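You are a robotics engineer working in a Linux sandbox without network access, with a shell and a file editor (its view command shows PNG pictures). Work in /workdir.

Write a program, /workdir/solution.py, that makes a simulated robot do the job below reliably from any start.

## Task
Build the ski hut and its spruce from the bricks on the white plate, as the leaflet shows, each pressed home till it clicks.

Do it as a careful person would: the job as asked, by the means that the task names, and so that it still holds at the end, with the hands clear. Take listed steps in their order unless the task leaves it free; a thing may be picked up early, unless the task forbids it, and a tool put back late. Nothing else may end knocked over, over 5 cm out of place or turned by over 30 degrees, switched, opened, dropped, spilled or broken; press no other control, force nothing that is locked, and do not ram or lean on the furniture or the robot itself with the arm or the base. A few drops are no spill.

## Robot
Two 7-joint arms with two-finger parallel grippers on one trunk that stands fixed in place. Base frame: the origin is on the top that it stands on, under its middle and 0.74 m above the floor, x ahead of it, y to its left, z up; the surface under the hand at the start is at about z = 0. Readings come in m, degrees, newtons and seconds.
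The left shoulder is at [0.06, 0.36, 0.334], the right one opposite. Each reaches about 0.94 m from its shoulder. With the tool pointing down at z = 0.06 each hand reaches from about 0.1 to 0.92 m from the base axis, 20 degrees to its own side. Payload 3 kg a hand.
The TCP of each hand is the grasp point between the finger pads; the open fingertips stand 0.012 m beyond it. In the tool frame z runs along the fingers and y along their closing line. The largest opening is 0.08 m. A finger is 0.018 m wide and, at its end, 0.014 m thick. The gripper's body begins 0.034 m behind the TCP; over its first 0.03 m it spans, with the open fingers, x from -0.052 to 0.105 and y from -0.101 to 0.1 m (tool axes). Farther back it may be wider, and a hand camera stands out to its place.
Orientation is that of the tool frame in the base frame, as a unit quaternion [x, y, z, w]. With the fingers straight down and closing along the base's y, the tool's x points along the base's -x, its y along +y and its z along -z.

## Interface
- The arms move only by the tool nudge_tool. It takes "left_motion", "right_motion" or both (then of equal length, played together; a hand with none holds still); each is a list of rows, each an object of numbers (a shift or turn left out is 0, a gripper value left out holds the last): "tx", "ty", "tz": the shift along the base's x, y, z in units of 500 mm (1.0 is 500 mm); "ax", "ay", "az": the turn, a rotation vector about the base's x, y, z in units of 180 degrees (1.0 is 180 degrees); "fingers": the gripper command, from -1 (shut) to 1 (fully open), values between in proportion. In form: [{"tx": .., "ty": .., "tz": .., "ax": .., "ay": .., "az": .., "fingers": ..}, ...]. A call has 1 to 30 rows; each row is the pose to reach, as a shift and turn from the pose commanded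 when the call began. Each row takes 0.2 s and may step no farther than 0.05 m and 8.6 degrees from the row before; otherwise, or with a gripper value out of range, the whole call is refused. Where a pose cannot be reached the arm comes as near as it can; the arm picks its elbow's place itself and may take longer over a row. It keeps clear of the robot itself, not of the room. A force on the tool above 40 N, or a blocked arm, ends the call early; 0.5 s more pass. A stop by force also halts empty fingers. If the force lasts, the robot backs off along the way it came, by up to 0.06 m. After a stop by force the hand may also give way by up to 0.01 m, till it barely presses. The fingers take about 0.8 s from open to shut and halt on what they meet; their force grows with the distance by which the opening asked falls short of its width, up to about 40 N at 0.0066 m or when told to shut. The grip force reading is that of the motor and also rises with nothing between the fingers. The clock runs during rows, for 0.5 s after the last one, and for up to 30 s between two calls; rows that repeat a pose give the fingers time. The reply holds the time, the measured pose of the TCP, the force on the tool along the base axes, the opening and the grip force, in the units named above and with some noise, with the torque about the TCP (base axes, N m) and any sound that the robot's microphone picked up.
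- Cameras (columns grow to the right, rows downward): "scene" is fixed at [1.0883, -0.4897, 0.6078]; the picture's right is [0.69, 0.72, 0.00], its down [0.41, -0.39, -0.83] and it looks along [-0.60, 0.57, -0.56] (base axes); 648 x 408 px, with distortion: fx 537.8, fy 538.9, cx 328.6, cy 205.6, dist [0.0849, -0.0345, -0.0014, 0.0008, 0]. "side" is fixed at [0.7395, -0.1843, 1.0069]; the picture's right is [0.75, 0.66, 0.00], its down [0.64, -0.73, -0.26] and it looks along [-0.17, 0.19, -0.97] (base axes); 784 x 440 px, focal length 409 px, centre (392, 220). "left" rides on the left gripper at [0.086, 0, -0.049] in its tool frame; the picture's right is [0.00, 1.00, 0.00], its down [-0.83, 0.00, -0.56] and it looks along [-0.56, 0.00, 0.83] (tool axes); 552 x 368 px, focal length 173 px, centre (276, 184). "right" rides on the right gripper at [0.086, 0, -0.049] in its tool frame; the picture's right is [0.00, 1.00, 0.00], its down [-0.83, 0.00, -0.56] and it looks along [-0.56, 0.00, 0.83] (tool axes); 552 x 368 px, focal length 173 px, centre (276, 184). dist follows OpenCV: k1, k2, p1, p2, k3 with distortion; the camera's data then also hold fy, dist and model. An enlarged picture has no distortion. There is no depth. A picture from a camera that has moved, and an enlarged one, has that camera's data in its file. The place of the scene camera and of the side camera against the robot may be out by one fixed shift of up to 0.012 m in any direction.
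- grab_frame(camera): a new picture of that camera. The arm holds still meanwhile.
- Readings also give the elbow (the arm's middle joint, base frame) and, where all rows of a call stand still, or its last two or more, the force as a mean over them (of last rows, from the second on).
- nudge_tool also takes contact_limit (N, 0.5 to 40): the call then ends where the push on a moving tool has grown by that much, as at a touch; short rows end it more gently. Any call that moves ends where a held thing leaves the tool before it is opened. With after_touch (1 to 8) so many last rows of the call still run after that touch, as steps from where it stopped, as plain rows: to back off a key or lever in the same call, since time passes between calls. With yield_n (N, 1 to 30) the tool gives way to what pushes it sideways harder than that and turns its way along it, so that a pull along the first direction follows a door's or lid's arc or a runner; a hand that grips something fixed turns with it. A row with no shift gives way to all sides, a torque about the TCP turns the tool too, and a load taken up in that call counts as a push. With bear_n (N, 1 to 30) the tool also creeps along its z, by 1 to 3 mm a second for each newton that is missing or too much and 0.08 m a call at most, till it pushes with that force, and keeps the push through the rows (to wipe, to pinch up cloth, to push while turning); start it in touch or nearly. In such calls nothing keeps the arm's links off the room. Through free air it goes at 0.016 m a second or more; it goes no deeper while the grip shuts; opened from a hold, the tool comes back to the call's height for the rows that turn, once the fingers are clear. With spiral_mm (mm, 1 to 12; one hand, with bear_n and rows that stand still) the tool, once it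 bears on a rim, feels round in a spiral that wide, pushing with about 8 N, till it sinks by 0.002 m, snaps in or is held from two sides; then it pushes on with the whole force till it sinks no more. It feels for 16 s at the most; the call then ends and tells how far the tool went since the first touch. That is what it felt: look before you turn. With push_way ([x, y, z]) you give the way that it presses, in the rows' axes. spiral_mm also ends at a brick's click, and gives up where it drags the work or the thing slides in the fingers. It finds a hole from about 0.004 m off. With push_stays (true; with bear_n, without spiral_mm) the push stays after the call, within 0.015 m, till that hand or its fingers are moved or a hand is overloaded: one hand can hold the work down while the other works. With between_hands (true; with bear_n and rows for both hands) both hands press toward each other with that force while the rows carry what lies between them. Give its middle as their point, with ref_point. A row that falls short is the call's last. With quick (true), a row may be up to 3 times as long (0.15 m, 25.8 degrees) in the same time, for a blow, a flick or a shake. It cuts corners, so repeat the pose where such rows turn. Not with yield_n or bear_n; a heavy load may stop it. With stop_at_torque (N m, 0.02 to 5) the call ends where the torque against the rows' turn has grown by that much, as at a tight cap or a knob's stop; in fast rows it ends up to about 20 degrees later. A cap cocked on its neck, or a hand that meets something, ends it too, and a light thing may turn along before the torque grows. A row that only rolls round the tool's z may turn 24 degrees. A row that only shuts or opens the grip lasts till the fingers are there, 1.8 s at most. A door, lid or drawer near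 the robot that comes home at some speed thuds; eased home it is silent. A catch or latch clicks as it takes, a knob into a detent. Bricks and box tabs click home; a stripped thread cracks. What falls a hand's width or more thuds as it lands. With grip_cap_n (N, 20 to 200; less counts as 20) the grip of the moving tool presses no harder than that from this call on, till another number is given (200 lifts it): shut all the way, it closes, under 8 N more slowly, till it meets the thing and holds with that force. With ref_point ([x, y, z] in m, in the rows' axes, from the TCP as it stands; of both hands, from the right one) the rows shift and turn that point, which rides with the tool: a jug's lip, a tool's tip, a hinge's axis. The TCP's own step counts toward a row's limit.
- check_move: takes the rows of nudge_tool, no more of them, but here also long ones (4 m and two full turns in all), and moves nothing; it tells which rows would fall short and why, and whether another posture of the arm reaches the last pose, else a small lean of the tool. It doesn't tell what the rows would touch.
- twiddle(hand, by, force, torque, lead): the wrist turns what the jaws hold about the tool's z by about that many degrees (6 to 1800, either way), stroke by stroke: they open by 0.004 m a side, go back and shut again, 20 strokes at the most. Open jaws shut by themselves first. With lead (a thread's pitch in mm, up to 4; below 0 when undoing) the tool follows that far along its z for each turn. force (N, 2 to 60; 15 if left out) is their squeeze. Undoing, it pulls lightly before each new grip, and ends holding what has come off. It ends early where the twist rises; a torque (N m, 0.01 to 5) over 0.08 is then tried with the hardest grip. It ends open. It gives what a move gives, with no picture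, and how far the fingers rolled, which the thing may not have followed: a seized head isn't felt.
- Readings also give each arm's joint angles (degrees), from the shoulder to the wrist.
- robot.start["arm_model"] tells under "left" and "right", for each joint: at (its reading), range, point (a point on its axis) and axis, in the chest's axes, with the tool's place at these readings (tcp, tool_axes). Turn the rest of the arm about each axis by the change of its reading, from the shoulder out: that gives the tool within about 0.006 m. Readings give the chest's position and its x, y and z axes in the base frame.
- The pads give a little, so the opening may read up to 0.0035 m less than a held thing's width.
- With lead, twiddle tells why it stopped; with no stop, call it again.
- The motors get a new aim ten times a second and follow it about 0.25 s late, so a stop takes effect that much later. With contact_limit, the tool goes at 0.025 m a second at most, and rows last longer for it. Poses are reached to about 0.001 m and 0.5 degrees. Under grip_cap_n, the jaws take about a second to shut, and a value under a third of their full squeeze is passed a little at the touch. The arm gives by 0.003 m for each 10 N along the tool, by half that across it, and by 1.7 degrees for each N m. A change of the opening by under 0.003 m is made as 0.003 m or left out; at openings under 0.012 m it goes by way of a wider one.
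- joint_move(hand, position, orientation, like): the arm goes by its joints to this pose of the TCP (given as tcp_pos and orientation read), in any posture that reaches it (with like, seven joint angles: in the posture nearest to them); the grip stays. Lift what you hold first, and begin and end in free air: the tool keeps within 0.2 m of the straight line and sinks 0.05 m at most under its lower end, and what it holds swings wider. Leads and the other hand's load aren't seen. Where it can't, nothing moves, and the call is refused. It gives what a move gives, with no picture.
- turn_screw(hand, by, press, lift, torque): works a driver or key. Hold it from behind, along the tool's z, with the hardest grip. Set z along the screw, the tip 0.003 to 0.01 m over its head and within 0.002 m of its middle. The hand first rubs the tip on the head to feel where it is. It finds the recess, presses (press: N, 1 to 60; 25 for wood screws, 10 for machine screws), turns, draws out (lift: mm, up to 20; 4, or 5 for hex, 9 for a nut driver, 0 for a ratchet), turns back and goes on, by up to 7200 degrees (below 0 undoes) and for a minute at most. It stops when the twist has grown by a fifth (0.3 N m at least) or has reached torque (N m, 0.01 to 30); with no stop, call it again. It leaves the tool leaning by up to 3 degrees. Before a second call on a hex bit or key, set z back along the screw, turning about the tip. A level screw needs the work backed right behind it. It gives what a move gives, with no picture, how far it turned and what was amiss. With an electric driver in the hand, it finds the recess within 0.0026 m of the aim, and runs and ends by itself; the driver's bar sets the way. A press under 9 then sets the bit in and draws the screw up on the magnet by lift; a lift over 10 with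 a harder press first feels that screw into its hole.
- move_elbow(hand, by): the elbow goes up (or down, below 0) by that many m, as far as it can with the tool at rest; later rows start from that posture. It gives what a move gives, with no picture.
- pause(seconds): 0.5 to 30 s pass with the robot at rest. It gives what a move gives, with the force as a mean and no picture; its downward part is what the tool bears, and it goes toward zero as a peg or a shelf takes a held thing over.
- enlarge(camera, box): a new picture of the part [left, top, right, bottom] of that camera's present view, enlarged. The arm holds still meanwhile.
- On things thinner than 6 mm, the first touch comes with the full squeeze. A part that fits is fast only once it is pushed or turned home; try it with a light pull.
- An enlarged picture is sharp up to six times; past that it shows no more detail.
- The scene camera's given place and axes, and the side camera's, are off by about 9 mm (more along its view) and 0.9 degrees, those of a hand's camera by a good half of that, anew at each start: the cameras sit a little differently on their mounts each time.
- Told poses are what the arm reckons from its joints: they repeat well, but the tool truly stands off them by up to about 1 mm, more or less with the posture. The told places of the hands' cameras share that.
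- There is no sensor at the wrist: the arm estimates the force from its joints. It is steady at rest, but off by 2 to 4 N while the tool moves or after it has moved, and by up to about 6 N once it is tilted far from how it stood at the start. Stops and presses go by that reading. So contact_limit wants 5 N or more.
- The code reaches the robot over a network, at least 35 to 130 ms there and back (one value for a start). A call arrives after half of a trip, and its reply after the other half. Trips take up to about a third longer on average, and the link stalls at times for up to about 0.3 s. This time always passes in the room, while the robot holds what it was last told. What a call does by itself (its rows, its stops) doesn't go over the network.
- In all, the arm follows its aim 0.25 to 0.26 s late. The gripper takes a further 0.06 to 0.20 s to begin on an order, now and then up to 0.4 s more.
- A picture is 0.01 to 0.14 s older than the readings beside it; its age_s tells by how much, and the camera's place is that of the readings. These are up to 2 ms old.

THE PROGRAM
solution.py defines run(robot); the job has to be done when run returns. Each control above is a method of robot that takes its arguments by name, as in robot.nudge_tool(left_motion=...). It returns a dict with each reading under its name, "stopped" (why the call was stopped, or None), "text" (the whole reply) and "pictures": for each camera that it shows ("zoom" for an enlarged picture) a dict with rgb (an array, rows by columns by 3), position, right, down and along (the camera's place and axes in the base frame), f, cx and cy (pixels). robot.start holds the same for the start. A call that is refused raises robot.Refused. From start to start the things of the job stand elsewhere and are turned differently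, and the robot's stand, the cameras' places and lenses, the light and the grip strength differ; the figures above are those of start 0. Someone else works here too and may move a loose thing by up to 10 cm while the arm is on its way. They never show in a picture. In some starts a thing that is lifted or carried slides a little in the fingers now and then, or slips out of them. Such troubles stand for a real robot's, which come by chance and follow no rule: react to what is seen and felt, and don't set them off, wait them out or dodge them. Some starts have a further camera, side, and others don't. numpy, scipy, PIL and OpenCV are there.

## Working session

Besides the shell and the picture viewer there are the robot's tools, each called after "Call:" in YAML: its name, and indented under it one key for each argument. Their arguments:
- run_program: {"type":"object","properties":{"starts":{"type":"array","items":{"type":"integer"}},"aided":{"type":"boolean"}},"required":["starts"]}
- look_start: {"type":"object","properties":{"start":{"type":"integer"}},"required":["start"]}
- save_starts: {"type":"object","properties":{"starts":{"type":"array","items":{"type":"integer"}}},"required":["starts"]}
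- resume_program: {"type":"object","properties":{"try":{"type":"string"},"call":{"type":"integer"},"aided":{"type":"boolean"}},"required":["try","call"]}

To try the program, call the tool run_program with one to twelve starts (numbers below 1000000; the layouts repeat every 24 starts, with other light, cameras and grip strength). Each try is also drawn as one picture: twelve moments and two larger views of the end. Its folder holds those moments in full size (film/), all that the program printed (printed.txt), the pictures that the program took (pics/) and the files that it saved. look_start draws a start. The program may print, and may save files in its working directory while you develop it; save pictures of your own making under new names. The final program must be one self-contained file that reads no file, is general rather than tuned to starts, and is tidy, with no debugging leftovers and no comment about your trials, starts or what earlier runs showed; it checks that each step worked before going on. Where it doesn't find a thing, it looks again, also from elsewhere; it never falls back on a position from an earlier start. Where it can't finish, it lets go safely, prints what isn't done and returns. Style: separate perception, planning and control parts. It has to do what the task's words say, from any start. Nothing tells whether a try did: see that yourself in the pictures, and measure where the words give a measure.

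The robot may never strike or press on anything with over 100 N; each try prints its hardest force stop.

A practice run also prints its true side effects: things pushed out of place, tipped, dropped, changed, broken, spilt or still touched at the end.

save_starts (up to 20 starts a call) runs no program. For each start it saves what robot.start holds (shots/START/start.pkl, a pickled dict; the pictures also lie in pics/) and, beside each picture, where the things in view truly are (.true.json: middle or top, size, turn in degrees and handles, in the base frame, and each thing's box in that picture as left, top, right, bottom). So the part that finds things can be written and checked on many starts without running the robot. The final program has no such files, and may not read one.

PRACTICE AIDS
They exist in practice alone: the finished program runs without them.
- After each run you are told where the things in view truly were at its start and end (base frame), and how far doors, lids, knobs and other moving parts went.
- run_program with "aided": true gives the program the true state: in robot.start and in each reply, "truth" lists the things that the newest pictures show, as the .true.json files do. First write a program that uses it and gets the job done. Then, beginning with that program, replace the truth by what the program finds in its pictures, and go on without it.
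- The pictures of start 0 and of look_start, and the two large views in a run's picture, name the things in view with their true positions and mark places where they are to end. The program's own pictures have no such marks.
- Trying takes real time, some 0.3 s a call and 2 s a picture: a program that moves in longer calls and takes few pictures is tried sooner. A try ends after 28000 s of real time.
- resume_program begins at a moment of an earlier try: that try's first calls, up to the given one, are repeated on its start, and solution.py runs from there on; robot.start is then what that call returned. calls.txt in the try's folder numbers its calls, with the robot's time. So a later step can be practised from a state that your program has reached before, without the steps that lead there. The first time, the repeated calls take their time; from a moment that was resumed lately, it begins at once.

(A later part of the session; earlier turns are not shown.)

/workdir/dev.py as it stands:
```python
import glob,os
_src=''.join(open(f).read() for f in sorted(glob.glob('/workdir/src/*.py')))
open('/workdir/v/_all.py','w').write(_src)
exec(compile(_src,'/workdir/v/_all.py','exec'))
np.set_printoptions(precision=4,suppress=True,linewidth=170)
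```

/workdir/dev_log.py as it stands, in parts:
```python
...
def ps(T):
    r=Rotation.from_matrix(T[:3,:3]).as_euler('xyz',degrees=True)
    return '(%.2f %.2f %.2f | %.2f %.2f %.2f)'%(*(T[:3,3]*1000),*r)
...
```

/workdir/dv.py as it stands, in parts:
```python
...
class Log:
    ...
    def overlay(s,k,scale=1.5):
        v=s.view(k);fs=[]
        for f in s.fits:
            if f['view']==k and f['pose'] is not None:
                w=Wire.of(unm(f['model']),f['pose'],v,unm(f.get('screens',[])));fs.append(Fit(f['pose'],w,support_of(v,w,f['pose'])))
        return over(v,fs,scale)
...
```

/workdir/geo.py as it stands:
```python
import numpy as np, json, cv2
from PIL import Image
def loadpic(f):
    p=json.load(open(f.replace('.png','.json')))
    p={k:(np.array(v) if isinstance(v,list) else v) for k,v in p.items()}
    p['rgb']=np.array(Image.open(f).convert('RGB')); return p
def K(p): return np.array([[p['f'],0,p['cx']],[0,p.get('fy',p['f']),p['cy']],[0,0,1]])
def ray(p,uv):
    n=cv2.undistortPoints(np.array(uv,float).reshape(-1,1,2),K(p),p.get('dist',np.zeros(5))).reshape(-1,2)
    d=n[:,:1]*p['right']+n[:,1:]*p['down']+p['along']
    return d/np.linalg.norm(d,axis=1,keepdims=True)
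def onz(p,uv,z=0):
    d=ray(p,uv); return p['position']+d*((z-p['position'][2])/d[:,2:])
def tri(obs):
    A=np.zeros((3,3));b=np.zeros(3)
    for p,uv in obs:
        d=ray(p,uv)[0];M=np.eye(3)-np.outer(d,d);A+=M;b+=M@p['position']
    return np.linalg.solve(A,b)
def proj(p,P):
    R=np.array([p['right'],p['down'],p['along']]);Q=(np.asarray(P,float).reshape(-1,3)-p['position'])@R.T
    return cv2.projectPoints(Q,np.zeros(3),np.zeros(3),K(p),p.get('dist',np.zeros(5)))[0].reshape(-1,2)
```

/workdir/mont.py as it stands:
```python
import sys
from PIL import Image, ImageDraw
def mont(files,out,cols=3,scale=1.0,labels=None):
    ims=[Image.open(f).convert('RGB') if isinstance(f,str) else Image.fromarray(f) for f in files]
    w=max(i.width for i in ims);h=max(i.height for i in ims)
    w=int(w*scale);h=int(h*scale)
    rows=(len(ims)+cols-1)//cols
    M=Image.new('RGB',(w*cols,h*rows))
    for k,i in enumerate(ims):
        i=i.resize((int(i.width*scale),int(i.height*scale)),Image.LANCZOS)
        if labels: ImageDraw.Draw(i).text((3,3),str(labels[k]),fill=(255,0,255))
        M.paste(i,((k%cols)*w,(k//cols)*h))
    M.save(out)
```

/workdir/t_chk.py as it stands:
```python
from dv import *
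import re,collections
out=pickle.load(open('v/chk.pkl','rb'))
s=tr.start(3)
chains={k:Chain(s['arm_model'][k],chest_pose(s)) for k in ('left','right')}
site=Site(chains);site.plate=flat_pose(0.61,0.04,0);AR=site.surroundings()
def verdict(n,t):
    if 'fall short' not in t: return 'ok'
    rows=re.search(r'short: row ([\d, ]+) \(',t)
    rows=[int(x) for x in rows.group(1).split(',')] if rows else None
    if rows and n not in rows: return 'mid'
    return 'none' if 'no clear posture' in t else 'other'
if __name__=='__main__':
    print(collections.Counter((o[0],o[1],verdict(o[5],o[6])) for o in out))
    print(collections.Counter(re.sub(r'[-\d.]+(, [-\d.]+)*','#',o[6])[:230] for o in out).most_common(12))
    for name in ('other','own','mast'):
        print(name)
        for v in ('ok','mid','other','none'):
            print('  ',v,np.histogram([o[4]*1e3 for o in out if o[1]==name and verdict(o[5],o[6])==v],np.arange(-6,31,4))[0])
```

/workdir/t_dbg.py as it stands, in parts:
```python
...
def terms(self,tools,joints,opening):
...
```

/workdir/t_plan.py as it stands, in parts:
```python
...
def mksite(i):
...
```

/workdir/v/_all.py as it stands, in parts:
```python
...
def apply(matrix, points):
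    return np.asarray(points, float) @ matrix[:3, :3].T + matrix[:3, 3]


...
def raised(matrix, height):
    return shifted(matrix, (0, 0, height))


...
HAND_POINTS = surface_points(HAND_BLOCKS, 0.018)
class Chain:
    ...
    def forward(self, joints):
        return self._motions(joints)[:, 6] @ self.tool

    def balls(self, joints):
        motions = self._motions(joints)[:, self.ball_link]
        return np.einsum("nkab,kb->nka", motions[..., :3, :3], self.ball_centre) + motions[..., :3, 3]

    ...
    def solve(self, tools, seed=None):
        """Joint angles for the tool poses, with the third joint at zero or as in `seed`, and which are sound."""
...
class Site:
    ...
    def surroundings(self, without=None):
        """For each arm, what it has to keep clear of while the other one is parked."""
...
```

```bash
cd /workdir && for s in 15 12 4 20 10 2 13 16 17 19 21 22; do echo == $s; grep -A7 "SLIDE" runs/022_start$s/notes.txt | grep -v "travel\|STATE\|^--" | cut -c1-150 | grep -v "identify.*cpu" ; done | sed 's/(the readings.*//' | head -70; head -c 1500 runs/022_start10/calls.txt; ls runs/022_start10 | head
```

```text
== 15
 693.4 v162 PLAN green slope [0.179 0.313] left relay to [0.18 0.14] grasp (-49.83 -22.26 37.03 | 180.00 -60.63 110.69)  SLIDE room 1 58 cpu 3.5
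 712.4 v165 press None -4.0/3 -4.4/8
 720.3 v166 PLAN green slope [0.179 0.14 ] right seat 14 grasp (-6.00 0.00 19.60 | 180.00 0.00 180.00)   room 32 2 cpu 0.2
== 12
 399.8 v98 PLAN red slope [0.19  0.304] right relay to [0.19 0.15] grasp (38.71 -6.97 37.56 | -180.00 -55.00 -104.15)  SLIDE room 4 17 cpu 2.4
 418.8 v101 press None -4.2/2 -5.1/5 -5.8/7 -6.2/12
 421.2 v101 !! nudge_tool stopped in row 9 (right hand): the force on the tool passed its limit at 48 N 
 421.2 v101 HINDERED the right arm was stopped: stopped in row 9 (right hand): the force on the tool passed its limit at 48 N 
 423.3 v103 PLAN red slope [0.191 0.255] right relay to [0.16 0.15] grasp (27.96 30.26 35.30 | 180.00 0.00 -49.92)  SLIDE room 13 10 cpu 1.6
 434.9 v106 press None -2.8/5 -2.7/8
 440.4 v107 PLAN red slope [0.164 0.149] right seat 7 grasp (-6.00 -0.00 22.70 | 180.00 0.00 -0.00) hover  room 26 0 cpu 0.1
 669.5 v159 PLAN green slope [0.559 0.159] left relay to [0.54 0.07] grasp (-19.37 -45.60 35.30 | 180.00 0.00 166.00)  SLIDE room 38 33 cpu 1.4
 688.5 v162 press None -3.0/5 -3.2/9
 693.6 v163 PLAN green slope [0.536 0.073] left seat 14 grasp (-6.00 0.00 19.60 | 180.00 0.00 180.00)   room 61 2 cpu 0.1
== 4
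 393.9 v104 PLAN red slope [ 0.049 -0.081] left relay to [ 0.13 -0.13] grasp (-19.92 -45.48 38.24 | 180.00 -42.00 163.68)  SLIDE room 23 8 cpu 1.5
 407.0 v107 press None -2.7/7 -3.2/13
 411.7 v108 PLAN red slope [ 0.125 -0.126] left relay to [ 0.38 -0.03] grasp (-4.50 0.00 21.21 | 180.00 -12.00 180.00)   room 18 11 cpu 0.2
 601.8 v151 PLAN green slope [0.165 0.262] right relay to [0.17 0.15] grasp (26.80 31.62 38.24 | 180.00 -42.00 -49.37)  SLIDE room 8 20 cpu 2.1
 622.8 v154 press None -3.3/3 -3.6/7
 627.9 v155 HINDERED the green slope isn't where it was
 630.1 v157 PLAN green slope [0.33  0.178] right relay to [0.3  0.07] grasp (22.45 -35.80 35.30 | -180.00 0.00 -139.62)  SLIDE room 15 107 cpu 1.7
 640.0 v160 press None -3.2/3 -3.4/9
 645.1 v161 PLAN green slope [0.301 0.074] right seat 13 grasp (-6.00 -0.00 19.60 | 180.00 0.00 -0.00)   room 65 6 cpu 0.3
 678.9 v169 PLAN green slope [0.165 0.215] right relay to [0.17 0.14] grasp (27.81 30.44 35.30 | 180.00 0.00 -49.64)  SLIDE room 15 11 cpu 1.6
 693.9 v172 press None -2.7/9
 698.1 v173 PLAN green slope [0.166 0.146] right seat 14 grasp (-6.00 0.00 19.60 | 180.00 0.00 180.00)   room 30 2 cpu 0.1
== 20
 299.4 v80 PLAN brown 2x4 [ 0.054 -0.237] left relay to [ 0.22 -0.24] grasp (42.98 -19.58 37.56 | -180.00 -55.00 71.19)  SLIDE room 11 17 cpu 2.6
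 322.4 v83 press None -4.7/2 -4.9/6 -5.0/11
 329.8 v84 PLAN brown 2x4 [ 0.218 -0.234] left seat 4 grasp (0.00 0.00 19.60 | 180.00 0.00 90.00)   room 12 6 cpu 0.3
 514.0 v119 PLAN red slope [ 0.251 -0.344] left relay to [ 0.28 -0.3 ] grasp (23.79 -34.75 37.98 | -180.00 -25.00 -133.79)  SLIDE room 13 28 cpu 1.1
 537.2 v122 press None -3.4/4 -3.9/5 -4.1/9
 541.1 v123 PLAN red slope [ 0.274 -0.305] left relay to [ 0.32 -0.09] grasp (-3.30 -0.00 22.10 | 180.00 22.00 -0.00)   room 2 10 cpu 0.1
== 10
 173.2 v61 PLAN brown 2x2 [0.782 0.246] left relay to [0.78 0.2 ] grasp (-30.83 -35.48 35.30 | 180.00 0.00 -40.99)  SLIDE room 14 12 cpu 1.4
 191.7 v65 press None -2.8/3 -2.7/7
 195.8 v66 PLAN brown 2x2 [0.783 0.199] left relay to [0.64 0.11] grasp (-39.13 -26.03 35.30 | -180.00 0.00 123.63)  SLIDE room 12 32 cpu 1.1
 209.4 v69 press None -2.5/3 -2.1/6
 210.9 v69 !! nudge_tool stopped in row 5 (left hand): the force on the tool passed its limit at 40 N 
 210.9 v69 HINDERED the left arm was stopped: stopped in row 5 (left hand): the force on the tool passed its limit at 40 N 
 415.7 v119 PLAN red slope [0.524 0.109] left relay to [0.52 0.08] grasp (32.69 23.53 35.30 | 180.00 0.00 -59.96)  SLIDE room 18 36 cpu 1.8
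 436.0 v122 press None -2.3/7
 439.2 v123 PLAN red slope [0.504 0.19 ] left relay to [0.61 0.08] grasp (-43.91 30.33 35.30 | 180.00 0.00 49.82)  SLIDE room 19 22 cpu 1.6
 450.1 v126 !! nudge_tool stopped in row 2 (left hand): the force on the tool passed its limit at 40 N 
 450.1 v126 press None -2.3/-1
 456.4 v127 HINDERED the red slope isn't where it was
 458.8 v129 PLAN red slope [0.524 0.084] left relay to [0.52 0.05] grasp (37.28 12.59 35.30 | -180.00 0.00 -74.46)  SLIDE room 20 46 cpu 1.8
 470.5 v132 press None -2.3/6
 473.7 v133 PLAN red slope [0.525 0.061] left relay to [0.54 0.06] grasp (-1.87 0.00 22.59 | 180.00 -35.00 180.00)   room 3 24 cpu 0.3
 530.2 v146 PLAN red slope [0.505 0.189] right relay to [0.57 0.08] grasp (-50.47 20.13 35.30 | 180.00 0.00 64.64)  SLIDE room 23 3 cpu 1.5
 547.4 v149 press None -2.4/4 -2.9/7
 553.2 v150 PLAN red slope [0.569 0.079] right seat 7 grasp (-6.00 0.00 22.70 | 180.00 0.00 180.00) hover  room 42 0 cpu 0.1
== 2
 255.2 v88 PLAN brown 2x4 [0.045 0.136] right relay to [0.07 0.15] grasp (-47.08 1.54 37.98 | 180.00 -25.00 91.89)  SLIDE room 12 14 cpu 2.0
 274.6 v91 press None -4.1/4 -4.4/10
 276.0 v91 !! nudge_tool stopped in row 4 (right hand): the force on the tool passed its limit at 40 N 
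 276.0 v91 HINDERED the right arm was stopped: stopped in row 4 (right hand): the force on the tool passed its limit at 40 N 
 276.8 v91 SHORT 2 5 [50, 28, 30, 132, 8, 40, 42] right hand would fall short: row 5 (row 5: the arm would meet the other arm; short by 0.008 m and 0.
== 13
== 16
 257.5 v71 PLAN brown 2x4 [0.806 0.209] left relay to [0.81 0.06] grasp (-12.09 -45.52 37.98 | 180.00 -25.00 -18.63)  SLIDE room 12 41 cpu 1.0
 278.1 v74 press None -3.6/1 -4.1/5
 284.8 v75 HINDERED the brown 2x4 isn't where it was
== 17
 429.2 v114 PLAN red slope [0.408 0.16 ] right relay to [0.55 0.12] grasp (38.73 -5.89 37.98 | 180.00 -25.00 -93.43)  SLIDE room 15 53 cpu 1.4
 446.5 v118 press None -3.5/6
 452.9 v119 HINDERED the red slope isn't where it was
 454.5 v121 PLAN red slope [0.424 0.156] left relay to [0.59 0.11] grasp (35.53 -17.98 37.98 | -180.00 -25.00 -108.68)  SLIDE room 13 58 cpu 1.6
1 0.1 s check_move
2 1.6 s nudge_tool
3 1.7 s check_move
4 3.2 s nudge_tool
5 3.3 s check_move
6 4.5 s nudge_tool
7 4.5 s check_move
8 8.1 s nudge_tool
9 8.2 s check_move
10 11.9 s nudge_tool
11 12.8 s move_elbow
12 12.8 s grab_frame
13 12.9 s enlarge
14 13.9 s check_move
15 17.2 s nudge_tool
16 18.3 s move_elbow
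17 18.4 s grab_frame
18 18.5 s enlarge
19 19.6 s check_move
20 22.8 s nudge_tool
21 23.9 s move_elbow
22 24.0 s check_move
23 27.3 s nudge_tool
24 27.3 s grab_frame
25 27.5 s enlarge
26 28.4 s check_move
27 31.0 s nudge_tool
28 31.9 s move_elbow
29 31.9 s grab_frame
30 32.0 s enlarge
31 33.9 s check_move
32 38.5 s nudge_tool
33 38.6 s check_move
34 39.4 s nudge_tool
35 39.5 s enlarge
36 40.1 s check_move
37 43.2 s nudge_tool
38 44.1 s move_elbow
39 44.2 s enlarge
40 44.8 s check_move
41 48.7 s nudge_tool
42 49.8 s move_elbow
43 49.9 s enlarge
44 50.5 s check_move
45 54.5 s nudge_tool
46 55.7 s move_elbow
47 55.8 s enlarge
48 56.5 s check_move
49 59.6 s nudge_tool
50 60.5 s move_elbow
51 60.5 s grab_frame
52 60.7 s enlarge
53 61.0 s enlarge
54 61.5 s enlarge
55 61.9 s enlarge
56 62.3 s enlarge
57 62.7 s enlarge
58 63.1 s enlarge
59 63.4 s enlarge
60 63.8 s enlarge
61 64.2 s enlarge
62 64.6 s enlarge
63 65.0 s enlarge
64 65.3 s enlarge
65 65.7 s enlarge
66 66.0 s enlarge
67 66.5 s enlarge
68 66.9 s enlarge
69 67.2 s enlarge
70 67.6 s enlarge
71 68.1 s check_move
72 70.7 s nudge_tool
73 70.7 s grab_frame
74 70.9 s enlarge
75 71.2 s enlarge
76 71.7 s enlarge
77 72.1 s encalls.txt
film
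film.png
log.pkl
notes.txt
pics
printed.txt
solution.py
```

```bash
cd /workdir && sed -n 195,215p runs/022_start2/notes.txt | cut -c1-330; grep -h SHORT runs/022_start*/notes.txt | grep -v "other arm" | cut -c1-260 | head
```

```text
 269.4 v88 travel right [0.077 0.1   0.097] 30 q [48, 21, 33, 134, 12, 44, 42] want [83, 18, 0, 133, 27, 48, 31]
 269.4 v90 identify [0.045 0.136] brown 2x4 (44.99 135.82 0.00 | 0.00 0.00 118.17) cpu 0.3
 274.6 v91 press None -4.1/4 -4.4/10
 276.0 v91 !! nudge_tool stopped in row 4 (right hand): the force on the tool passed its limit at 40 N (the readings are from after the stop); the commanded pose is now the measured one []
 276.0 v91 HINDERED the right arm was stopped: stopped in row 4 (right hand): the force on the tool passed its limit at 40 N (the readings are from after the stop); the commanded pose is now the measured one
 276.8 v91 SHORT 2 5 [50, 28, 30, 132, 8, 40, 42] right hand would fall short: row 5 (row 5: the arm would meet the other arm; short by 0.008 m and 0.0 degrees; no clear posture reaches the last pose from here; it does with the tool turned by [-8.0, 
 277.8 v91 SHORT 0 3 [47, 18, 34, 133, 13, 48, 41] right hand would fall short: row 3 (row 3: the arm would meet the other arm; short by 0.007 m and 0.0 degrees; no clear posture reaches the last pose from here; it does with the tool turned by [-8.0, 
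 278.8 v91 SHORT 0 3 [47, 18, 34, 133, 13, 48, 41] right hand would fall short: row 3 (row 3: the arm would meet the other arm; short by 0.007 m and 0.0 degrees; no clear posture reaches the last pose from here; it does with the tool turned by [-8.0, 
 278.8 v91 HINDERED the right arm can't go on along its way
 278.8 v91 SHORT 0 3 [47, 18, 34, 133, 13, 48, 41] right hand would fall short: row 3 (row 3: the arm would meet the other arm; short by 0.008 m and 0.0 degrees; no clear posture reaches the last pose from here; it does with the tool turned by [-8.0, 
 279.8 v91 SHORT 0 3 [47, 18, 34, 133, 13, 48, 41] right hand would fall short: row 3 (row 3: the arm would meet the other arm; short by 0.008 m and 0.0 degrees; no clear posture reaches the last pose from here; it does with the tool turned by [-8.0, 
 279.8 v91 HINDERED the right arm can't go on along its way
 279.8 v91 SHORT 0 3 [47, 18, 34, 133, 13, 48, 41] right hand would fall short: row 3 (row 3: the arm would meet the other arm; short by 0.008 m and 0.0 degrees; no clear posture reaches the last pose from here; it does with the tool turned by [-8.0, 
 280.8 v91 SHORT 0 3 [47, 18, 34, 133, 13, 48, 41] right hand would fall short: row 3 (row 3: the arm would meet the other arm; short by 0.008 m and 0.0 degrees; no clear posture reaches the last pose from here; it does with the tool turned by [-8.0, 
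 280.8 v91 HINDERED the right arm can't go on along its way
 280.8 v91 SHORT 0 3 [47, 18, 34, 133, 13, 48, 41] right hand would fall short: row 3 (row 3: the arm would meet the other arm; short by 0.008 m and 0.0 degrees; no clear posture reaches the last pose from here; it does with the tool turned by [-8.0, 
 281.8 v91 SHORT 0 3 [47, 18, 34, 133, 13, 48, 41] right hand would fall short: row 3 (row 3: the arm would meet the other arm; short by 0.008 m and 0.0 degrees; no clear posture reaches the last pose from here; it does with the tool turned by [-8.0, 
 281.8 v91 HINDERED the right arm can't go on along its way
 281.8 v91 SHORT 0 3 [47, 18, 34, 133, 13, 48, 41] right hand would fall short: row 3 (row 3: the arm would meet the other arm; short by 0.008 m and 0.0 degrees; no clear posture reaches the last pose from here; it does with the tool turned by [-8.0, 
 282.8 v91 SHORT 0 3 [47, 18, 34, 133, 13, 48, 41] right hand would fall short: row 3 (row 3: the arm would meet the other arm; short by 0.008 m and 0.0 degrees; no clear posture reaches the last pose from here; it does with the tool turned by [-8.0, 
 282.8 v91 HINDERED the right arm can't go on along its way
```

View /workdir/runs/022_start2/film.png

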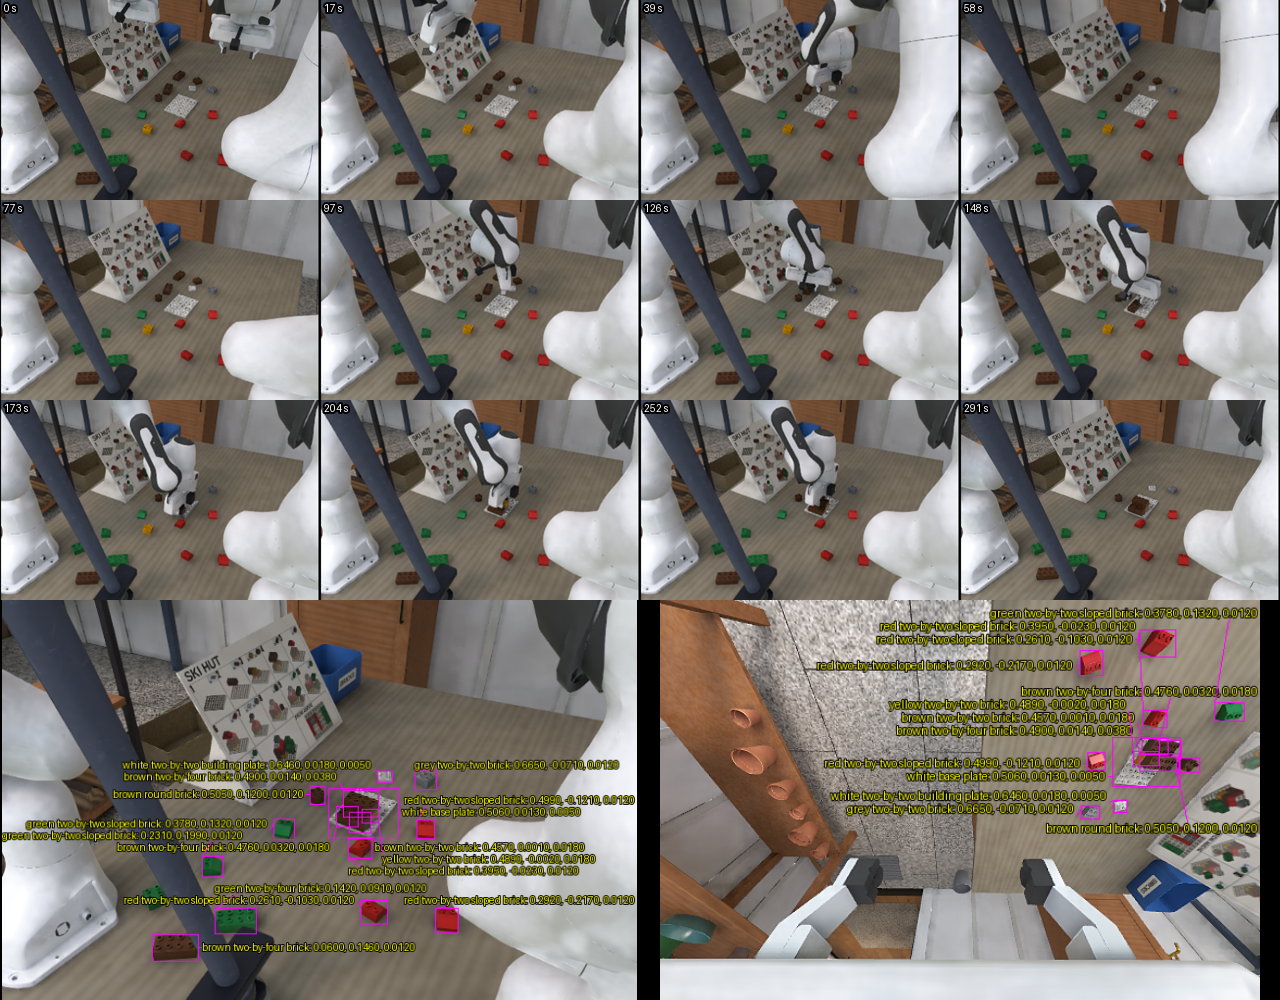

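```bash
cd /workdir && grep -c SHORT runs/022_start*/notes.txt | tr '\n' ' '; cat > t_dbg2.py <<'EOF'
from t_dbg import *
site=mksite(2);A=site.surroundings()['right'];ch=A.chain;L=site.chains['left']
q=np.radians([47,18,34,133,13,48,41]);T=ch.forward(q)[0];print(ps(T))
ql=np.radians([-8, -37, -9, 140, -6, 76, -14])
for dz in (0,0.04,0.08,0.11,0.15,0.2):
    t=raised(T,dz)[None];qq,_=ch.solve(t,q);q0,_=ch.solve(t)
    b=ch.balls(qq)[0];o=L.balls(ql)[0]
    D=np.linalg.norm(b[:,None]-o[None],axis=2)-ch.ball_radius[:,None]-L.ball_radius
    i,j=np.unravel_index(D.argmin(),D.shape)
    H=apply(t[0],HAND_POINTS);Dh=np.linalg.norm(H[:,None]-o[None],axis=2)-L.ball_radius
    k,l=np.unravel_index(Dh.argmin(),Dh.shape)
    print(dz,round(t[0,2,3],3),terms(A,t,q0,0.08),'balls %.0f'%(D.min()*1e3),i,j,'hand %.0f'%(Dh.min()*1e3),HAND_POINTS[k],l,np.round(o[l],3))
EOF
python t_dbg2.py; grep -h "SHORT" runs/022_start2/notes.txt | tail -3 | cut -c1-400; cat t_chk4.py | head -30
```

```text
runs/022_start10/notes.txt:0 runs/022_start12/notes.txt:0 runs/022_start13/notes.txt:0 runs/022_start15/notes.txt:0 runs/022_start16/notes.txt:0 runs/022_start17/notes.txt:0 runs/022_start19/notes.txt:0 runs/022_start2/notes.txt:17 runs/022_start20/notes.txt:0 runs/022_start21/notes.txt:0 runs/022_start22/notes.txt:0 runs/022_start4/notes.txt:0 (85.15 107.39 120.42 | 179.14 -24.80 -149.88)
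0 0.12 [(24, 'b2'), (34, 'axis'), (35, 'h2'), (41, 'ob')] balls 57 22 0 hand 59 [-0.0165  0.104  -0.105 ] 3 [0.065 0.325 0.264]
0.04 0.16 [(20, 'b2'), (34, 'axis'), (35, 'h2'), (35, 'oh')] balls 56 23 0 hand 44 [ 0.     0.104 -0.105] 0 [0.07  0.291 0.334]
0.08 0.2 [(11, 'oh'), (18, 'b2'), (34, 'axis'), (35, 'h2')] balls 56 23 0 hand 18 [-0.0165  0.104  -0.105 ] 0 [0.07  0.291 0.334]
0.11 0.23 [(1, 'oh'), (18, 'b2'), (34, 'axis'), (35, 'h2')] balls 61 24 0 hand 5 [-0.033  0.104 -0.105] 0 [0.07  0.291 0.334]
0.15 0.27 [(-11, 'oh'), (18, 'b2'), (34, 'axis'), (35, 'h2')] balls 67 24 0 hand 3 [-0.033  0.104 -0.09 ] 0 [0.07  0.291 0.334]
0.2 0.32 [(-9, 'oh'), (18, 'b2'), (34, 'axis'), (35, 'h2')] balls 87 24 0 hand 11 [-0.033  0.104 -0.06 ] 0 [0.07  0.291 0.334]
 284.8 v91 SHORT 0 3 [47, 18, 34, 133, 13, 48, 41] right hand would fall short: row 3 (row 3: the arm would meet the other arm; short by 0.008 m and 0.0 degrees; no clear posture reaches the last pose from here; it does with the tool turned by [-8.0, 
 284.8 v91 SHORT 0 3 [47, 18, 34, 133, 13, 48, 41] right hand would fall short: row 3 (row 3: the arm would meet the other arm; short by 0.008 m and 0.0 degrees; no clear posture reaches the last pose from here; it does with the tool turned by [-8.0, 
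 285.8 v91 SHORT 0 3 [47, 18, 34, 133, 13, 48, 41] right hand would fall short: row 3 (row 3: the arm would meet the other arm; short by 0.008 m and 0.0 degrees; no clear posture reaches the last pose from here; it does with the tool turned by [-8.0, 
from t_chk import *
BP=[surface_points([b],0.006) for b in HAND_BLOCKS]+[surface_points(finger_blocks(0.046),0.006)]
rows=[]
for side,nm,T,q,room,n,t in out:
    if nm=='mast': continue
    sg=1 if side=='right' else -1
    c=(0.06,0.36*sg*(1 if nm=='other' else -1));v=verdict(n,t)
    d=[];z=[]
    for P in BP:
        h=apply(T,P);r=np.hypot(*(h[:,:2]-c).T);d.append(r.min());z.append(h[r.argmin(),2])
    k=int(np.argmin(d))
    if min(d)<0.112 and v in('ok','none','other'): rows.append((k if k>1 else 1,round(d[k]*1e3),round(z[k]*1e3),v,'arm' if 'other arm' in t else '',np.round(np.array(d)*1e3).astype(int).tolist()))
for k in (1,2,3,4,5):
    print('block',k)
    for v in ('ok','other','none'): print('  ',v,' '.join(f'{r[1]}@{r[2]}{r[4][:1]}' for r in sorted(rows) if r[0]==k and r[3]==v))
```

```bash
cd /workdir && grep -n -B8 -A14 "left the tool" runs/022_start10/notes.txt | cut -c1-170 | tail -24; grep -n "locate white base" runs/022_start22/notes.txt | awk '{print $2,$9,$10,$15}' | tr '\n' ';' | cut -c1-1500; grep -n "PLAN\|HINDERED" runs/022_start22/notes.txt | cut -c1-150 | tail -14 | head -8
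```

```text
424- 663.5 v175 locate white flat 2x2 1 (402.81 120.44 64.71 | -0.05 0.21 -91.37) q 0.82 (0.78 0.87)
425- 663.5 v175 locate white base plate 11 (418.69 88.12 -0.08 | 0.01 0.01 -91.54) q 0.76 (0.74 0.78)
426- 663.5 v175 rests white flat 2x2 (0.12 -0.74 0.79 | -0.05 0.21 0.17)
427- 663.5 v175 STATE 19 call 798
428- 663.5 v175 PLAN brown round [0.77  0.052] left seat 11 grasp (1.30 0.75 21.21 | 180.00 12.00 30.00)   room 100 3 cpu 0.6
429- 670.5 v175 travel left [0.766 0.046 0.081] 51 q [29, 58, -4, 67, -11, 53, 84] want [26, 58, 0, 67, -15, 54, 85]
430- 670.5 v177 identify [0.77  0.052] brown round (771.76 52.93 0.00 | 0.00 0.00 20.70) cpu 0.4
431- 675.7 v178 fingers 0 0.031 20.8 (770.70 52.00 21.50 | -179.88 12.02 -129.12)
432: 681.3 v178 !! nudge_tool stopped in row 15 (left hand): the held thing left the tool; the commanded pose is now the measured one ['heard: thud']
433: 681.3 v178 HINDERED the left arm was stopped: stopped in row 15 (left hand): the held thing left the tool; the commanded pose is now the measured one
434- 681.3 v178 travel left [0.418 0.039 0.123] 118 q [-2, 35, 30, 110, -20, 30, -20] want [43, 14, 0, 133, -5, 45, -194]
435- 682.1 v178 fingers 0 0.0 15.7 (636.20 43.50 124.30 | 179.99 11.88 120.84)
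436- 683.7 v180 identify [ 0.704 -0.041] None  cpu 0.4
437- 687.6 v180 travel left [0.62 0.06 0.38] -25 q [17, 31, 16, 66, -6, 104, 7] want [28, 31, 0, 65, 1, 104, 3]
438- 687.6 v182 identify [ 0.703 -0.04 ] None  cpu 0.5
439- 687.6 v183 identify [0.843 0.438] None  cpu 0.5
440- 687.6 v184 identify [ 0.318 -0.417] None  cpu 0.4
441- 687.6 v185 identify [ 0.37  -0.417] None  cpu 0.4
442- 693.8 v185 travel left [0.25 0.1  0.38] -90 q [41, -33, 16, 140, -3, 88, -36] want [60, -31, 0, 140, -10, 89, -28]
443- 693.8 v187 identify [ 0.706 -0.039] None  cpu 0.4
444- 698.8 v187 travel left [0.4  0.48 0.42] 0 q [-12, -37, -6, 140, -4, 76, -16] want [-19, -36, 0, 140, 0, 76, -19]
445- 703.6 v187 travel right [ 0.62 -0.06  0.38] 25 q [14, 32, 20, 65, -8, 104, 8] want [28, 31, 0, 65, 1, 104, 3]
446- 703.6 v189 identify [ 0.444 -0.428] None  cpu 0.4
447- 703.6 v190 identify [ 0.752 -0.426] None  cpu 0.4
14.1 (562.72 117.06 -98.93);19.9 (563.63 116.04 -98.95);29.1 (564.83 118.38 -98.59);34.1 (581.80 104.05 -135.47);43.7 (565.58 115.20 -98.53);47.8 (564.91 116.83 -98.57);52.8 (564.76 117.41 -98.62);58.9 (564.93 117.45 -98.77);93.0 (564.55 117.90 -98.77);98.1 (563.58 115.71 -98.61);103.7 (563.75 116.11 -98.60);108.8 (563.94 116.60 -98.65);140.7 (563.57 116.20 81.30);143.6 (563.62 116.24 81.25);145.4 (563.58 116.25 81.26);156.0 (564.54 116.05 81.11);171.4 (565.21 115.85 81.12);174.3 (565.07 115.47 81.16);176.1 (565.08 115.82 81.17);184.8 (565.35 116.53 81.25);252.6 (566.32 117.43 81.15);255.3 (566.20 117.28 81.21);257.1 (566.62 118.36 81.38);258.8 (565.75 118.11 81.24);260.5 (565.49 118.16 81.17);262.2 (565.44 119.15 81.35);263.9 (565.84 118.93 81.32);266.4 (565.33 119.09 81.11);282.6 (566.99 119.24 80.37);296.3 (566.90 119.25 80.42);299.3 (567.36 119.00 80.37);301.1 (566.99 119.02 80.40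);302.9 (567.08 119.27 80.39);304.8 (567.09 119.07 80.39);306.7 (567.11 119.18 80.41);318.9 (568.55 119.03 80.22);366.6 (568.33 119.01 80.29);369.6 (568.16 119.31 80.16);371.5 (568.26 119.24 80.30);373.4 (568.18 119.23 80.26);375.2 (568.36 119.74 80.50);386.2 (568.57 120.04 80.42);402.8 (568.54 120.56 80.46);406.7 (568.61 120.14 80.52);408.4 (568.37 120.11 80.57);417.9 (568.58 119.92 80.56);434.9 (568.77 120.27 80.57);438.0 (568.60 120.38 80.79);439.8 (568.48 121.38 80.73);441.6 (568.57 121.47 80.67);443.5 (567.85 122.05 80.06);445.3 (567.97 122.85 80.01);447.1 (567.68 123.77 79.84);449.0 (568.05
339: 554.3 v131 PLAN red slope [0.198 0.14 ] right seat 7 grasp (-6.00 -0.00 22.70 | 180.00 0.00 -0.00) hover  room 52 0 cpu 0.2
376: 619.6 v141 PLAN red slope [0.806 0.079] left seat 8 grasp (-6.00 -0.00 22.70 | 180.00 0.00 -0.00) hover  room 30 0 cpu 0.1
405: 665.8 v149 PLAN white flat 2x2 [0.717 0.106] left seat 9 grasp (0.00 0.00 13.50 | 180.00 0.00 90.00)   room 18 2 cpu 0.5
435: 701.7 v159 PLAN grey 2x2 [ 0.53 -0.02] right seat 10 grasp (0.00 0.00 19.60 | 180.00 0.00 90.00)   room 9 6 cpu 0.3
457: 740.4 v166 HINDERED no way is found to bring the brown round to its place
459: 743.3 v167 HINDERED no way is found to bring the brown round to its place
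461: 745.0 v168 HINDERED no way is found to bring the brown round to its place
463: 746.6 v169 HINDERED no way is found to bring the brown round to its place
```

```bash
cd /workdir && awk '$1>418 && $1<552' runs/022_start22/notes.txt | grep -v "locate white\|STATE\|travel" | cut -c1-140 | head -50; grep -n "locate white base" runs/022_start22/notes.txt | awk '$2>445{print $2,$9,$10,$15}' | tr '\n' ';' | cut -c1-1500
```

```text
 424.7 v101 identify [ 0.211 -0.006] red slope (211.50 -5.59 0.00 | 0.00 0.00 -65.92) cpu 0.4
 430.1 v102 fingers 0 0.0309 37.1 (208.30 0.70 18.50 | -179.90 0.06 -65.76)
 434.9 v103   held red slope (7.42 0.03 18.89 | 179.92 0.56 0.11) q 0.73
 434.9 v103     off seat (1.33 -0.34 39.51 | -0.21 -0.90 -0.33)
 438.0 v104   held red slope (7.69 -0.02 18.51 | -180.00 1.19 -0.03) q 0.76
 438.0 v104     off seat (1.34 -1.28 8.99 | -0.30 -0.48 0.16)
 439.8 v105   held red slope (8.06 -0.10 18.32 | -179.99 0.55 -0.06) q 0.77
 439.8 v105     off seat (1.77 0.06 6.22 | 0.26 0.44 0.09)
 441.6 v106   held red slope (8.01 -0.01 18.37 | -179.98 0.66 -0.03) q 0.76
 441.6 v106     off seat (1.45 0.38 6.19 | 0.26 0.34 0.02)
 443.5 v107   held red slope (7.98 -0.01 18.47 | -179.93 0.18 -0.07) q 0.75
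 443.5 v107     off seat (0.99 1.01 6.36 | 0.03 0.30 0.68)
 445.3 v108   held red slope (7.83 0.10 18.74 | -179.93 -0.04 0.01) q 0.71
 445.3 v108     off seat (1.09 1.13 6.00 | 0.10 0.62 0.17)
 447.1 v109   held red slope (7.65 -0.05 18.72 | -179.93 -0.03 0.03) q 0.75
 447.1 v109     off seat (1.50 0.51 6.44 | -0.02 0.10 0.16)
 449.0 v110   held red slope (7.59 -0.32 18.73 | -179.93 0.19 0.09) q 0.72
 449.0 v110     off seat (1.16 0.93 6.46 | -0.04 0.05 0.30)
 461.9 v110 press None -2.0/5 -2.0/9 -2.0/13 -2.0/15 -2.0/18 -2.1/22 -2.2/25 -2.3/27 -2.4/29 -2.4/32 -2.4/35 -2.4/2
 461.9 v111   held red slope (7.86 -0.05 18.43 | -179.97 0.33 0.18) q 0.75
 461.9 v111     off seat (0.73 0.91 4.31 | -0.08 0.07 0.42)
 463.7 v112   held red slope (7.37 -0.39 18.05 | 179.99 0.96 0.26) q 0.76
 463.7 v112     off seat (0.60 2.20 5.86 | 0.03 -0.55 1.48)
 465.5 v113   held red slope (7.89 -0.20 18.43 | 180.00 1.21 0.20) q 0.80
 465.5 v113     off seat (1.23 0.59 5.70 | -0.04 -0.89 0.45)
 467.3 v114   held red slope (7.89 0.03 18.32 | 180.00 1.41 0.18) q 0.76
 467.3 v114     off seat (1.02 1.05 6.00 | 0.15 -0.50 0.56)
 469.1 v115   held red slope (7.91 0.07 18.65 | -180.00 1.28 0.15) q 0.75
 469.1 v115     off seat (1.54 0.29 6.42 | 0.28 -0.03 0.16)
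 471.0 v116   held red slope (7.95 0.08 18.65 | 179.97 1.66 0.20) q 0.75
 471.0 v116     off seat (1.54 0.46 6.11 | -0.25 -0.30 0.27)
 472.8 v117   held red slope (7.90 -0.16 18.55 | 179.99 1.44 0.14) q 0.75
 472.8 v117     off seat (1.37 -0.71 6.18 | -0.24 -0.08 -0.08)
 490.4 v117 !! nudge_tool stopped in row 2 (right hand): the force on the tool passed its limit at 43 N (the readings are from after the sto
 490.4 v117 press [0. 0. 0.] -1.7/5 -1.7/4 -1.7/8 -1.9/13 -1.9/18 -1.9/18 -1.9/23 -2.0/26 -2.1/26 -2.2/32 -2.1/32 -2.1/-1
 490.4 v118   held red slope (8.09 0.03 18.32 | -179.80 1.11 -0.24) q 0.74
 490.4 v118     off seat (2.83 -0.05 4.30 | -0.10 0.32 -0.60)
 492.2 v119   held red slope (7.83 0.14 17.87 | -179.72 1.33 -0.34) q 0.74
 492.2 v119     off seat (1.18 0.35 5.47 | -0.22 -0.32 0.03)
 494.0 v120   held red slope (8.02 -0.20 18.14 | -179.68 1.13 -0.37) q 0.69
 494.0 v120     off seat (1.07 1.16 5.90 | 0.09 0.39 0.30)
 495.8 v121   held red slope (8.36 -0.29 17.72 | -179.70 0.98 -0.29) q 0.71
 495.8 v121     off seat (1.70 -0.38 5.81 | -0.04 0.04 0.48)
 497.6 v122   held red slope (8.15 -0.01 17.85 | -179.65 1.49 -0.27) q 0.75
 497.6 v122     off seat (1.49 0.49 6.35 | -0.08 -0.39 0.37)
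 499.5 v123   held red slope (8.06 -0.20 17.94 | -179.66 1.64 -0.23) q 0.75
 499.5 v123     off seat (1.27 0.62 6.12 | 0.19 -0.03 0.37)
 501.3 v124   held red slope (7.91 -0.16 17.96 | -179.63 1.54 -0.22) q 0.71
 501.3 v124     off seat (1.20 -0.47 6.05 | 0.14 -0.02 -0.22)
 519.5 v124 press [0. 0. 0.] -1.9/4 -1.9/3 -1.9/7 -1.9/10 -1.8/14 -1.9/18 -1.9/20 -1.9/24 -1.8/26 -2.0/30 -2.0/34 -2.1/35 -1.8/0
445.3 (567.97 122.85 80.01);447.1 (567.68 123.77 79.84);449.0 (568.05 124.20 79.64);461.9 (568.25 123.91 79.42);463.7 (567.08 125.21 78.35);465.5 (567.45 125.81 78.32);467.3 (567.20 126.17 78.23);469.1 (567.71 126.94 78.24);471.0 (568.38 128.31 78.25);472.8 (568.23 128.26 78.34);490.4 (567.30 131.09 79.23);492.2 (567.44 131.86 79.19);494.0 (567.39 132.47 78.88);495.8 (567.34 132.99 78.68);497.6 (567.53 133.56 78.46);499.5 (568.01 134.45 78.42);501.3 (568.54 134.78 78.58);519.5 (567.56 137.00 79.14);522.2 (567.27 136.69 79.00);547.4 (567.43 137.43 79.03);567.1 (567.64 137.61 78.87);569.9 (567.58 137.56 78.96);571.8 (567.74 137.57 79.02);573.6 (567.85 137.54 78.96);576.1 (565.79 137.68 78.05);601.1 (567.38 138.11 77.86);619.6 (567.64 137.30 77.99);646.7 (566.05 135.83 78.14);649.5 (566.04 136.04 78.15);651.6 (566.01 135.92 78.06);654.6 (566.04 135.86 78.04);665.8 (566.69 136.28 78.04);681.6 (566.77 136.19 78.04);684.9 (566.83 136.32 78.05);686.9 (566.89 136.15 78.06);688.8 (566.76 135.95 78.02);690.7 (566.80 136.17 78.04);692.6 (566.83 135.87 78.05);701.7 (566.74 136.33 78.37);726.2 (567.75 137.45 78.28);729.4 (568.07 137.31 78.34);731.4 (568.42 137.23 78.33);740.4 (569.09 138.13 78.25);
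```

```bash
cd /workdir && awk '$1>118' runs/022_start19/notes.txt | grep -v "STATE\|travel\|None  cpu" | cut -c1-150 | head -42
```

```text
 121.9 v47 fingers 0 0.031 21.4 (611.20 -87.30 18.20 | -179.96 -0.16 63.09)
 128.3 v48   held brown 2x4 (-1.12 0.10 18.08 | 179.99 -0.30 0.06) q 0.76
 128.3 v48 locate white base plate 1 (669.48 45.02 0.08 | 0.00 -0.05 -7.19) q 0.86 (0.75 0.98)
 128.3 v48     off seat (-0.92 -0.18 35.24 | -0.02 0.53 -0.10)
 130.9 v49   held brown 2x4 (-1.08 0.02 18.50 | -179.99 -0.37 -0.01) q 0.84
 130.9 v49 locate white base plate 1 (669.48 45.05 -0.15 | -0.03 -0.03 -7.14) q 0.89 (0.79 0.99)
 130.9 v49     off seat (1.89 2.16 8.95 | 0.02 0.26 -0.07)
 132.6 v50   held brown 2x4 (-1.10 0.32 18.34 | 179.97 -0.27 -0.04) q 0.85
 132.6 v50 locate white base plate 1 (669.58 44.74 -0.12 | -0.05 -0.05 -7.13) q 0.87 (0.76 0.98)
 132.6 v50     off seat (0.35 -0.04 5.87 | 0.01 -0.30 -0.17)
 144.4 v50 !! nudge_tool stopped in row 2 (left hand): the force on the tool passed its limit at 53 N (the readings are from after the stop); the comm
 144.4 v50 press None -1.7/4 -1.8/7 -2.0/9 -2.0/13 -2.1/16 -2.2/20 -2.3/24 -2.4/26 -2.5/29 -2.5/33 -7.8/1
 144.4 v51   held brown 2x4 (-1.78 0.18 13.42 | -179.52 -1.25 -0.17) q 0.82
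 144.4 v51 locate white base plate 1 (668.73 45.71 0.02 | 0.03 -0.04 -7.11) q 0.88 (0.80 0.96)
 144.4 v51     off seat (-0.59 -0.08 2.85 | 0.50 1.02 0.05)
 146.1 v52   held brown 2x4 (-1.65 -0.12 13.74 | -179.28 -1.20 -0.15) q 0.84
 146.1 v52 locate white base plate 1 (669.13 45.47 2.49 | -0.06 -0.36 -7.28) q 0.85 (0.78 0.93)
 146.1 v52     off seat (-0.62 0.07 2.34 | 0.10 0.13 0.20)
 147.8 v53   held brown 2x4 (-1.53 -0.24 13.56 | -179.21 -1.30 -0.04) q 0.84
 147.8 v53 locate white base plate 1 (668.32 46.51 3.97 | -0.03 0.01 -5.85) q 0.57 (0.37 0.77)
 147.8 v53     off seat (1.66 0.03 3.53 | 0.21 -0.35 -1.22)
 149.4 v54   held brown 2x4 (-1.43 -0.19 13.46 | -179.19 -1.18 -0.03) q 0.83
 149.4 v54 locate white base plate 1 (667.76 46.47 5.60 | -0.06 0.08 -5.49) q 0.57 (0.35 0.78)
 149.4 v54     off seat (1.78 0.26 3.42 | 0.07 0.11 -1.14)
 151.1 v55   held brown 2x4 (-1.66 -0.17 13.47 | -179.08 -1.23 -0.08) q 0.83
 151.1 v55 locate white base plate 1 (668.43 46.11 7.83 | -0.16 -0.25 -6.35) q 0.86 (0.77 0.94)
 151.1 v55     off seat (-0.61 0.11 2.26 | 0.06 0.15 0.23)
 152.8 v56   held brown 2x4 (-1.72 0.03 13.51 | -179.03 -1.12 -0.01) q 0.84
 152.8 v56 locate white base plate 1 (668.74 45.44 9.84 | -0.15 -0.27 -6.45) q 0.86 (0.76 0.95)
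 152.8 v56     off seat (-0.67 0.13 2.23 | 0.10 0.15 0.25)
 154.4 v57   held brown 2x4 (-1.05 0.18 13.35 | -179.03 -1.12 -0.04) q 0.82
 154.4 v57 locate white base plate 1 (669.05 45.83 11.56 | -0.04 -0.33 -6.46) q 0.81 (0.73 0.88)
 154.4 v57     off seat (-0.20 0.14 2.28 | 0.13 -0.42 0.19)
 172.7 v57 press [0. 0. 0.] 0.1/-0 -1.7/-0 -3.6/-1 -6.2/-1 -7.8/-1 -9.7/-1 -10.0/3 -10.4/4 -10.4/8 -10.4/11 -10.4/15 -10.4/19 -10.5/22 -10.4/2
 172.7 v58   held brown 2x4 (-1.40 0.02 13.72 | -179.03 -1.34 0.01) q 0.80
 172.7 v58 locate white base plate 1 (667.51 40.89 11.55 | 0.01 -0.00 -6.26) q 0.42 (0.18 0.65)
 172.7 v58     off seat (0.81 5.82 -8.51 | 0.49 -0.29 -0.06)
 174.1 v58 fingers 0.0365 0.0363 0.0 (640.10 66.00 23.20 | 179.52 -1.63 -6.30)
 175.0 v59 locate brown 2x4 1 (635.79 65.42 17.03 | -0.38 -0.11 -6.69) q 0.20 (0.15 0.26)
 175.0 v59 locate white base plate 1 (672.44 42.67 12.58 | 0.01 0.00 -6.75) q 0.30 (0.13 0.46)
 175.0 v59 HINDERED the plate isn't where it was
 177.3 v61 locate white base plate 1 (669.53 46.74 10.62 | -0.01 -0.00 -6.88) q 0.45 (0.31 0.59)
```

```bash
cd /workdir && grep -B26 -A14 "isn't over its seat" runs/022_start16/notes.txt | grep -v "STATE\|travel\|None  cpu" | cut -c1-150 | head -42
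```

```text
 437.5 v109 locate white base plate 7 (429.64 149.10 -0.31 | 0.07 -0.01 -161.68) q 0.77 (0.76 0.79)
 437.5 v109 rests red slope (0.16 0.02 0.16 | 0.29 -0.35 -0.25)
 437.5 v109 PLAN red slope [0.261 0.232] right seat 8 grasp (-6.00 -0.00 22.70 | 180.00 0.00 -0.00) hover  room 2 0 cpu 0.2
 455.6 v111 identify [0.261 0.232] red slope (263.14 230.68 0.00 | 0.00 0.00 179.64) cpu 0.4
 460.7 v112 fingers 0 0.0308 37.1 (269.10 229.90 22.90 | 179.89 -0.34 179.31)
 468.6 v113   held red slope (6.55 0.33 22.93 | -179.95 0.09 -0.14) q 0.70
 468.6 v113 locate white base plate 8 (429.45 149.87 -0.15 | 0.01 -0.08 -161.83) q 0.79 (0.77 0.81)
 468.6 v113     off seat (1.37 0.17 45.43 | 0.39 -0.15 0.73)
 468.6 v113 hover 13.6
 471.3 v114   held red slope (6.67 0.06 23.52 | 179.97 0.84 0.01) q 0.87
 471.3 v114 locate white base plate 8 (429.57 149.98 -0.38 | -0.03 -0.11 -161.77) q 0.82 (0.73 0.90)
 471.3 v114     off seat (2.96 -1.83 16.77 | -0.28 -0.92 -0.30)
 471.3 v114 hover 12.6
 473.1 v115   held red slope (6.56 0.54 23.11 | 179.98 0.67 0.03) q 0.90
 473.1 v115 locate white base plate 8 (429.61 149.95 -0.23 | -0.03 -0.12 -161.81) q 0.80 (0.72 0.88)
 473.1 v115     off seat (-0.85 0.28 12.80 | 0.03 0.37 0.32)
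 474.9 v116   held red slope (6.47 -0.09 22.96 | 179.99 0.31 -0.07) q 0.88
 474.9 v116 locate white base plate 8 (429.71 149.81 -0.12 | -0.01 -0.11 -161.80) q 0.80 (0.74 0.87)
 474.9 v116     off seat (-0.07 -0.32 12.85 | 0.04 0.73 -0.19)
 476.5 v116 fingers 0.0358 0.0358 0.0 (445.60 172.20 80.60 | -179.95 1.04 -162.05)
 477.4 v117 locate red slope 1 (443.07 172.53 49.20 | 0.28 -0.06 -154.44) q 0.36 (0.27 0.46)
 477.4 v117 locate white base plate 8 (429.65 149.93 -0.02 | -0.02 -0.04 -161.80) q 0.83 (0.77 0.88)
 477.4 v117 HINDERED the red slope isn't over its seat
```

```bash
cd /workdir && python - <<'EOF'
from dv import *
L=Log('022_start16')
ims=[L.overlay(k,1.2) for k in (116,117)]
Image.fromarray(np.hstack(ims)).save('v/a.png')
for t,c,T in L.d['truth']:
    if 476<t<500: print(round(t,1),[(x[1],x[2],x[3]) for x in T if 'red' in x[0] and abs(x[1][1]-.172)<.008 and x[1][0]<.46])
EOF
```

```text
476.5 [([0.445, 0.173, 0.062], -157.0, 22)]
476.5 [([0.445, 0.173, 0.062], -157.0, 22)]
477.4 [([0.445, 0.173, 0.062], -157.0, 22)]
477.4 [([0.445, 0.173, 0.062], -157.0, 22)]
477.4 [([0.445, 0.173, 0.062], -157.0, 22)]
479.6 [([0.445, 0.173, 0.062], -157.0, 22)]
479.6 [([0.445, 0.173, 0.062], -157.0, 22)]
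479.6 [([0.445, 0.173, 0.062], -157.0, 22)]
482.1 [([0.445, 0.173, 0.062], -157.0, 22)]
482.1 [([0.445, 0.173, 0.062], -157.0, 22)]
482.1 [([0.445, 0.173, 0.062], -157.0, 22)]
482.1 [([0.445, 0.173, 0.062], -157.0, 22)]
482.1 [([0.445, 0.173, 0.062], -157.0, 22)]
482.1 [([0.445, 0.173, 0.062], -157.0, 22)]
482.1 [([0.445, 0.173, 0.062], -157.0, 22)]
482.1 [([0.445, 0.173, 0.062], -157.0, 22)]
487.4 [([0.445, 0.173, 0.062], -157.0, 22)]
488.3 [([0.445, 0.173, 0.062], -157.0, 22)]
488.3 [([0.445, 0.173, 0.062], -157.0, 22)]
488.3 [([0.445, 0.173, 0.062], -157.0, 22)]
488.3 [([0.445, 0.173, 0.062], -157.0, 22)]
488.3 [([0.445, 0.173, 0.062], -157.0, 22)]
488.3 [([0.445, 0.173, 0.062], -157.0, 22)]
488.3 [([0.445, 0.173, 0.062], -157.0, 22)]
488.3 [([0.445, 0.173, 0.062], -157.0, 22)]
488.3 [([0.445, 0.173, 0.062], -157.0, 22)]
488.3 [([0.445, 0.173, 0.062], -157.0, 22)]
495.4 [([0.445, 0.173, 0.062], -157.0, 22)]
496.6 [([0.445, 0.173, 0.062], -157.0, 22)]
496.6 [([0.445, 0.173, 0.062], -157.0, 22)]
```

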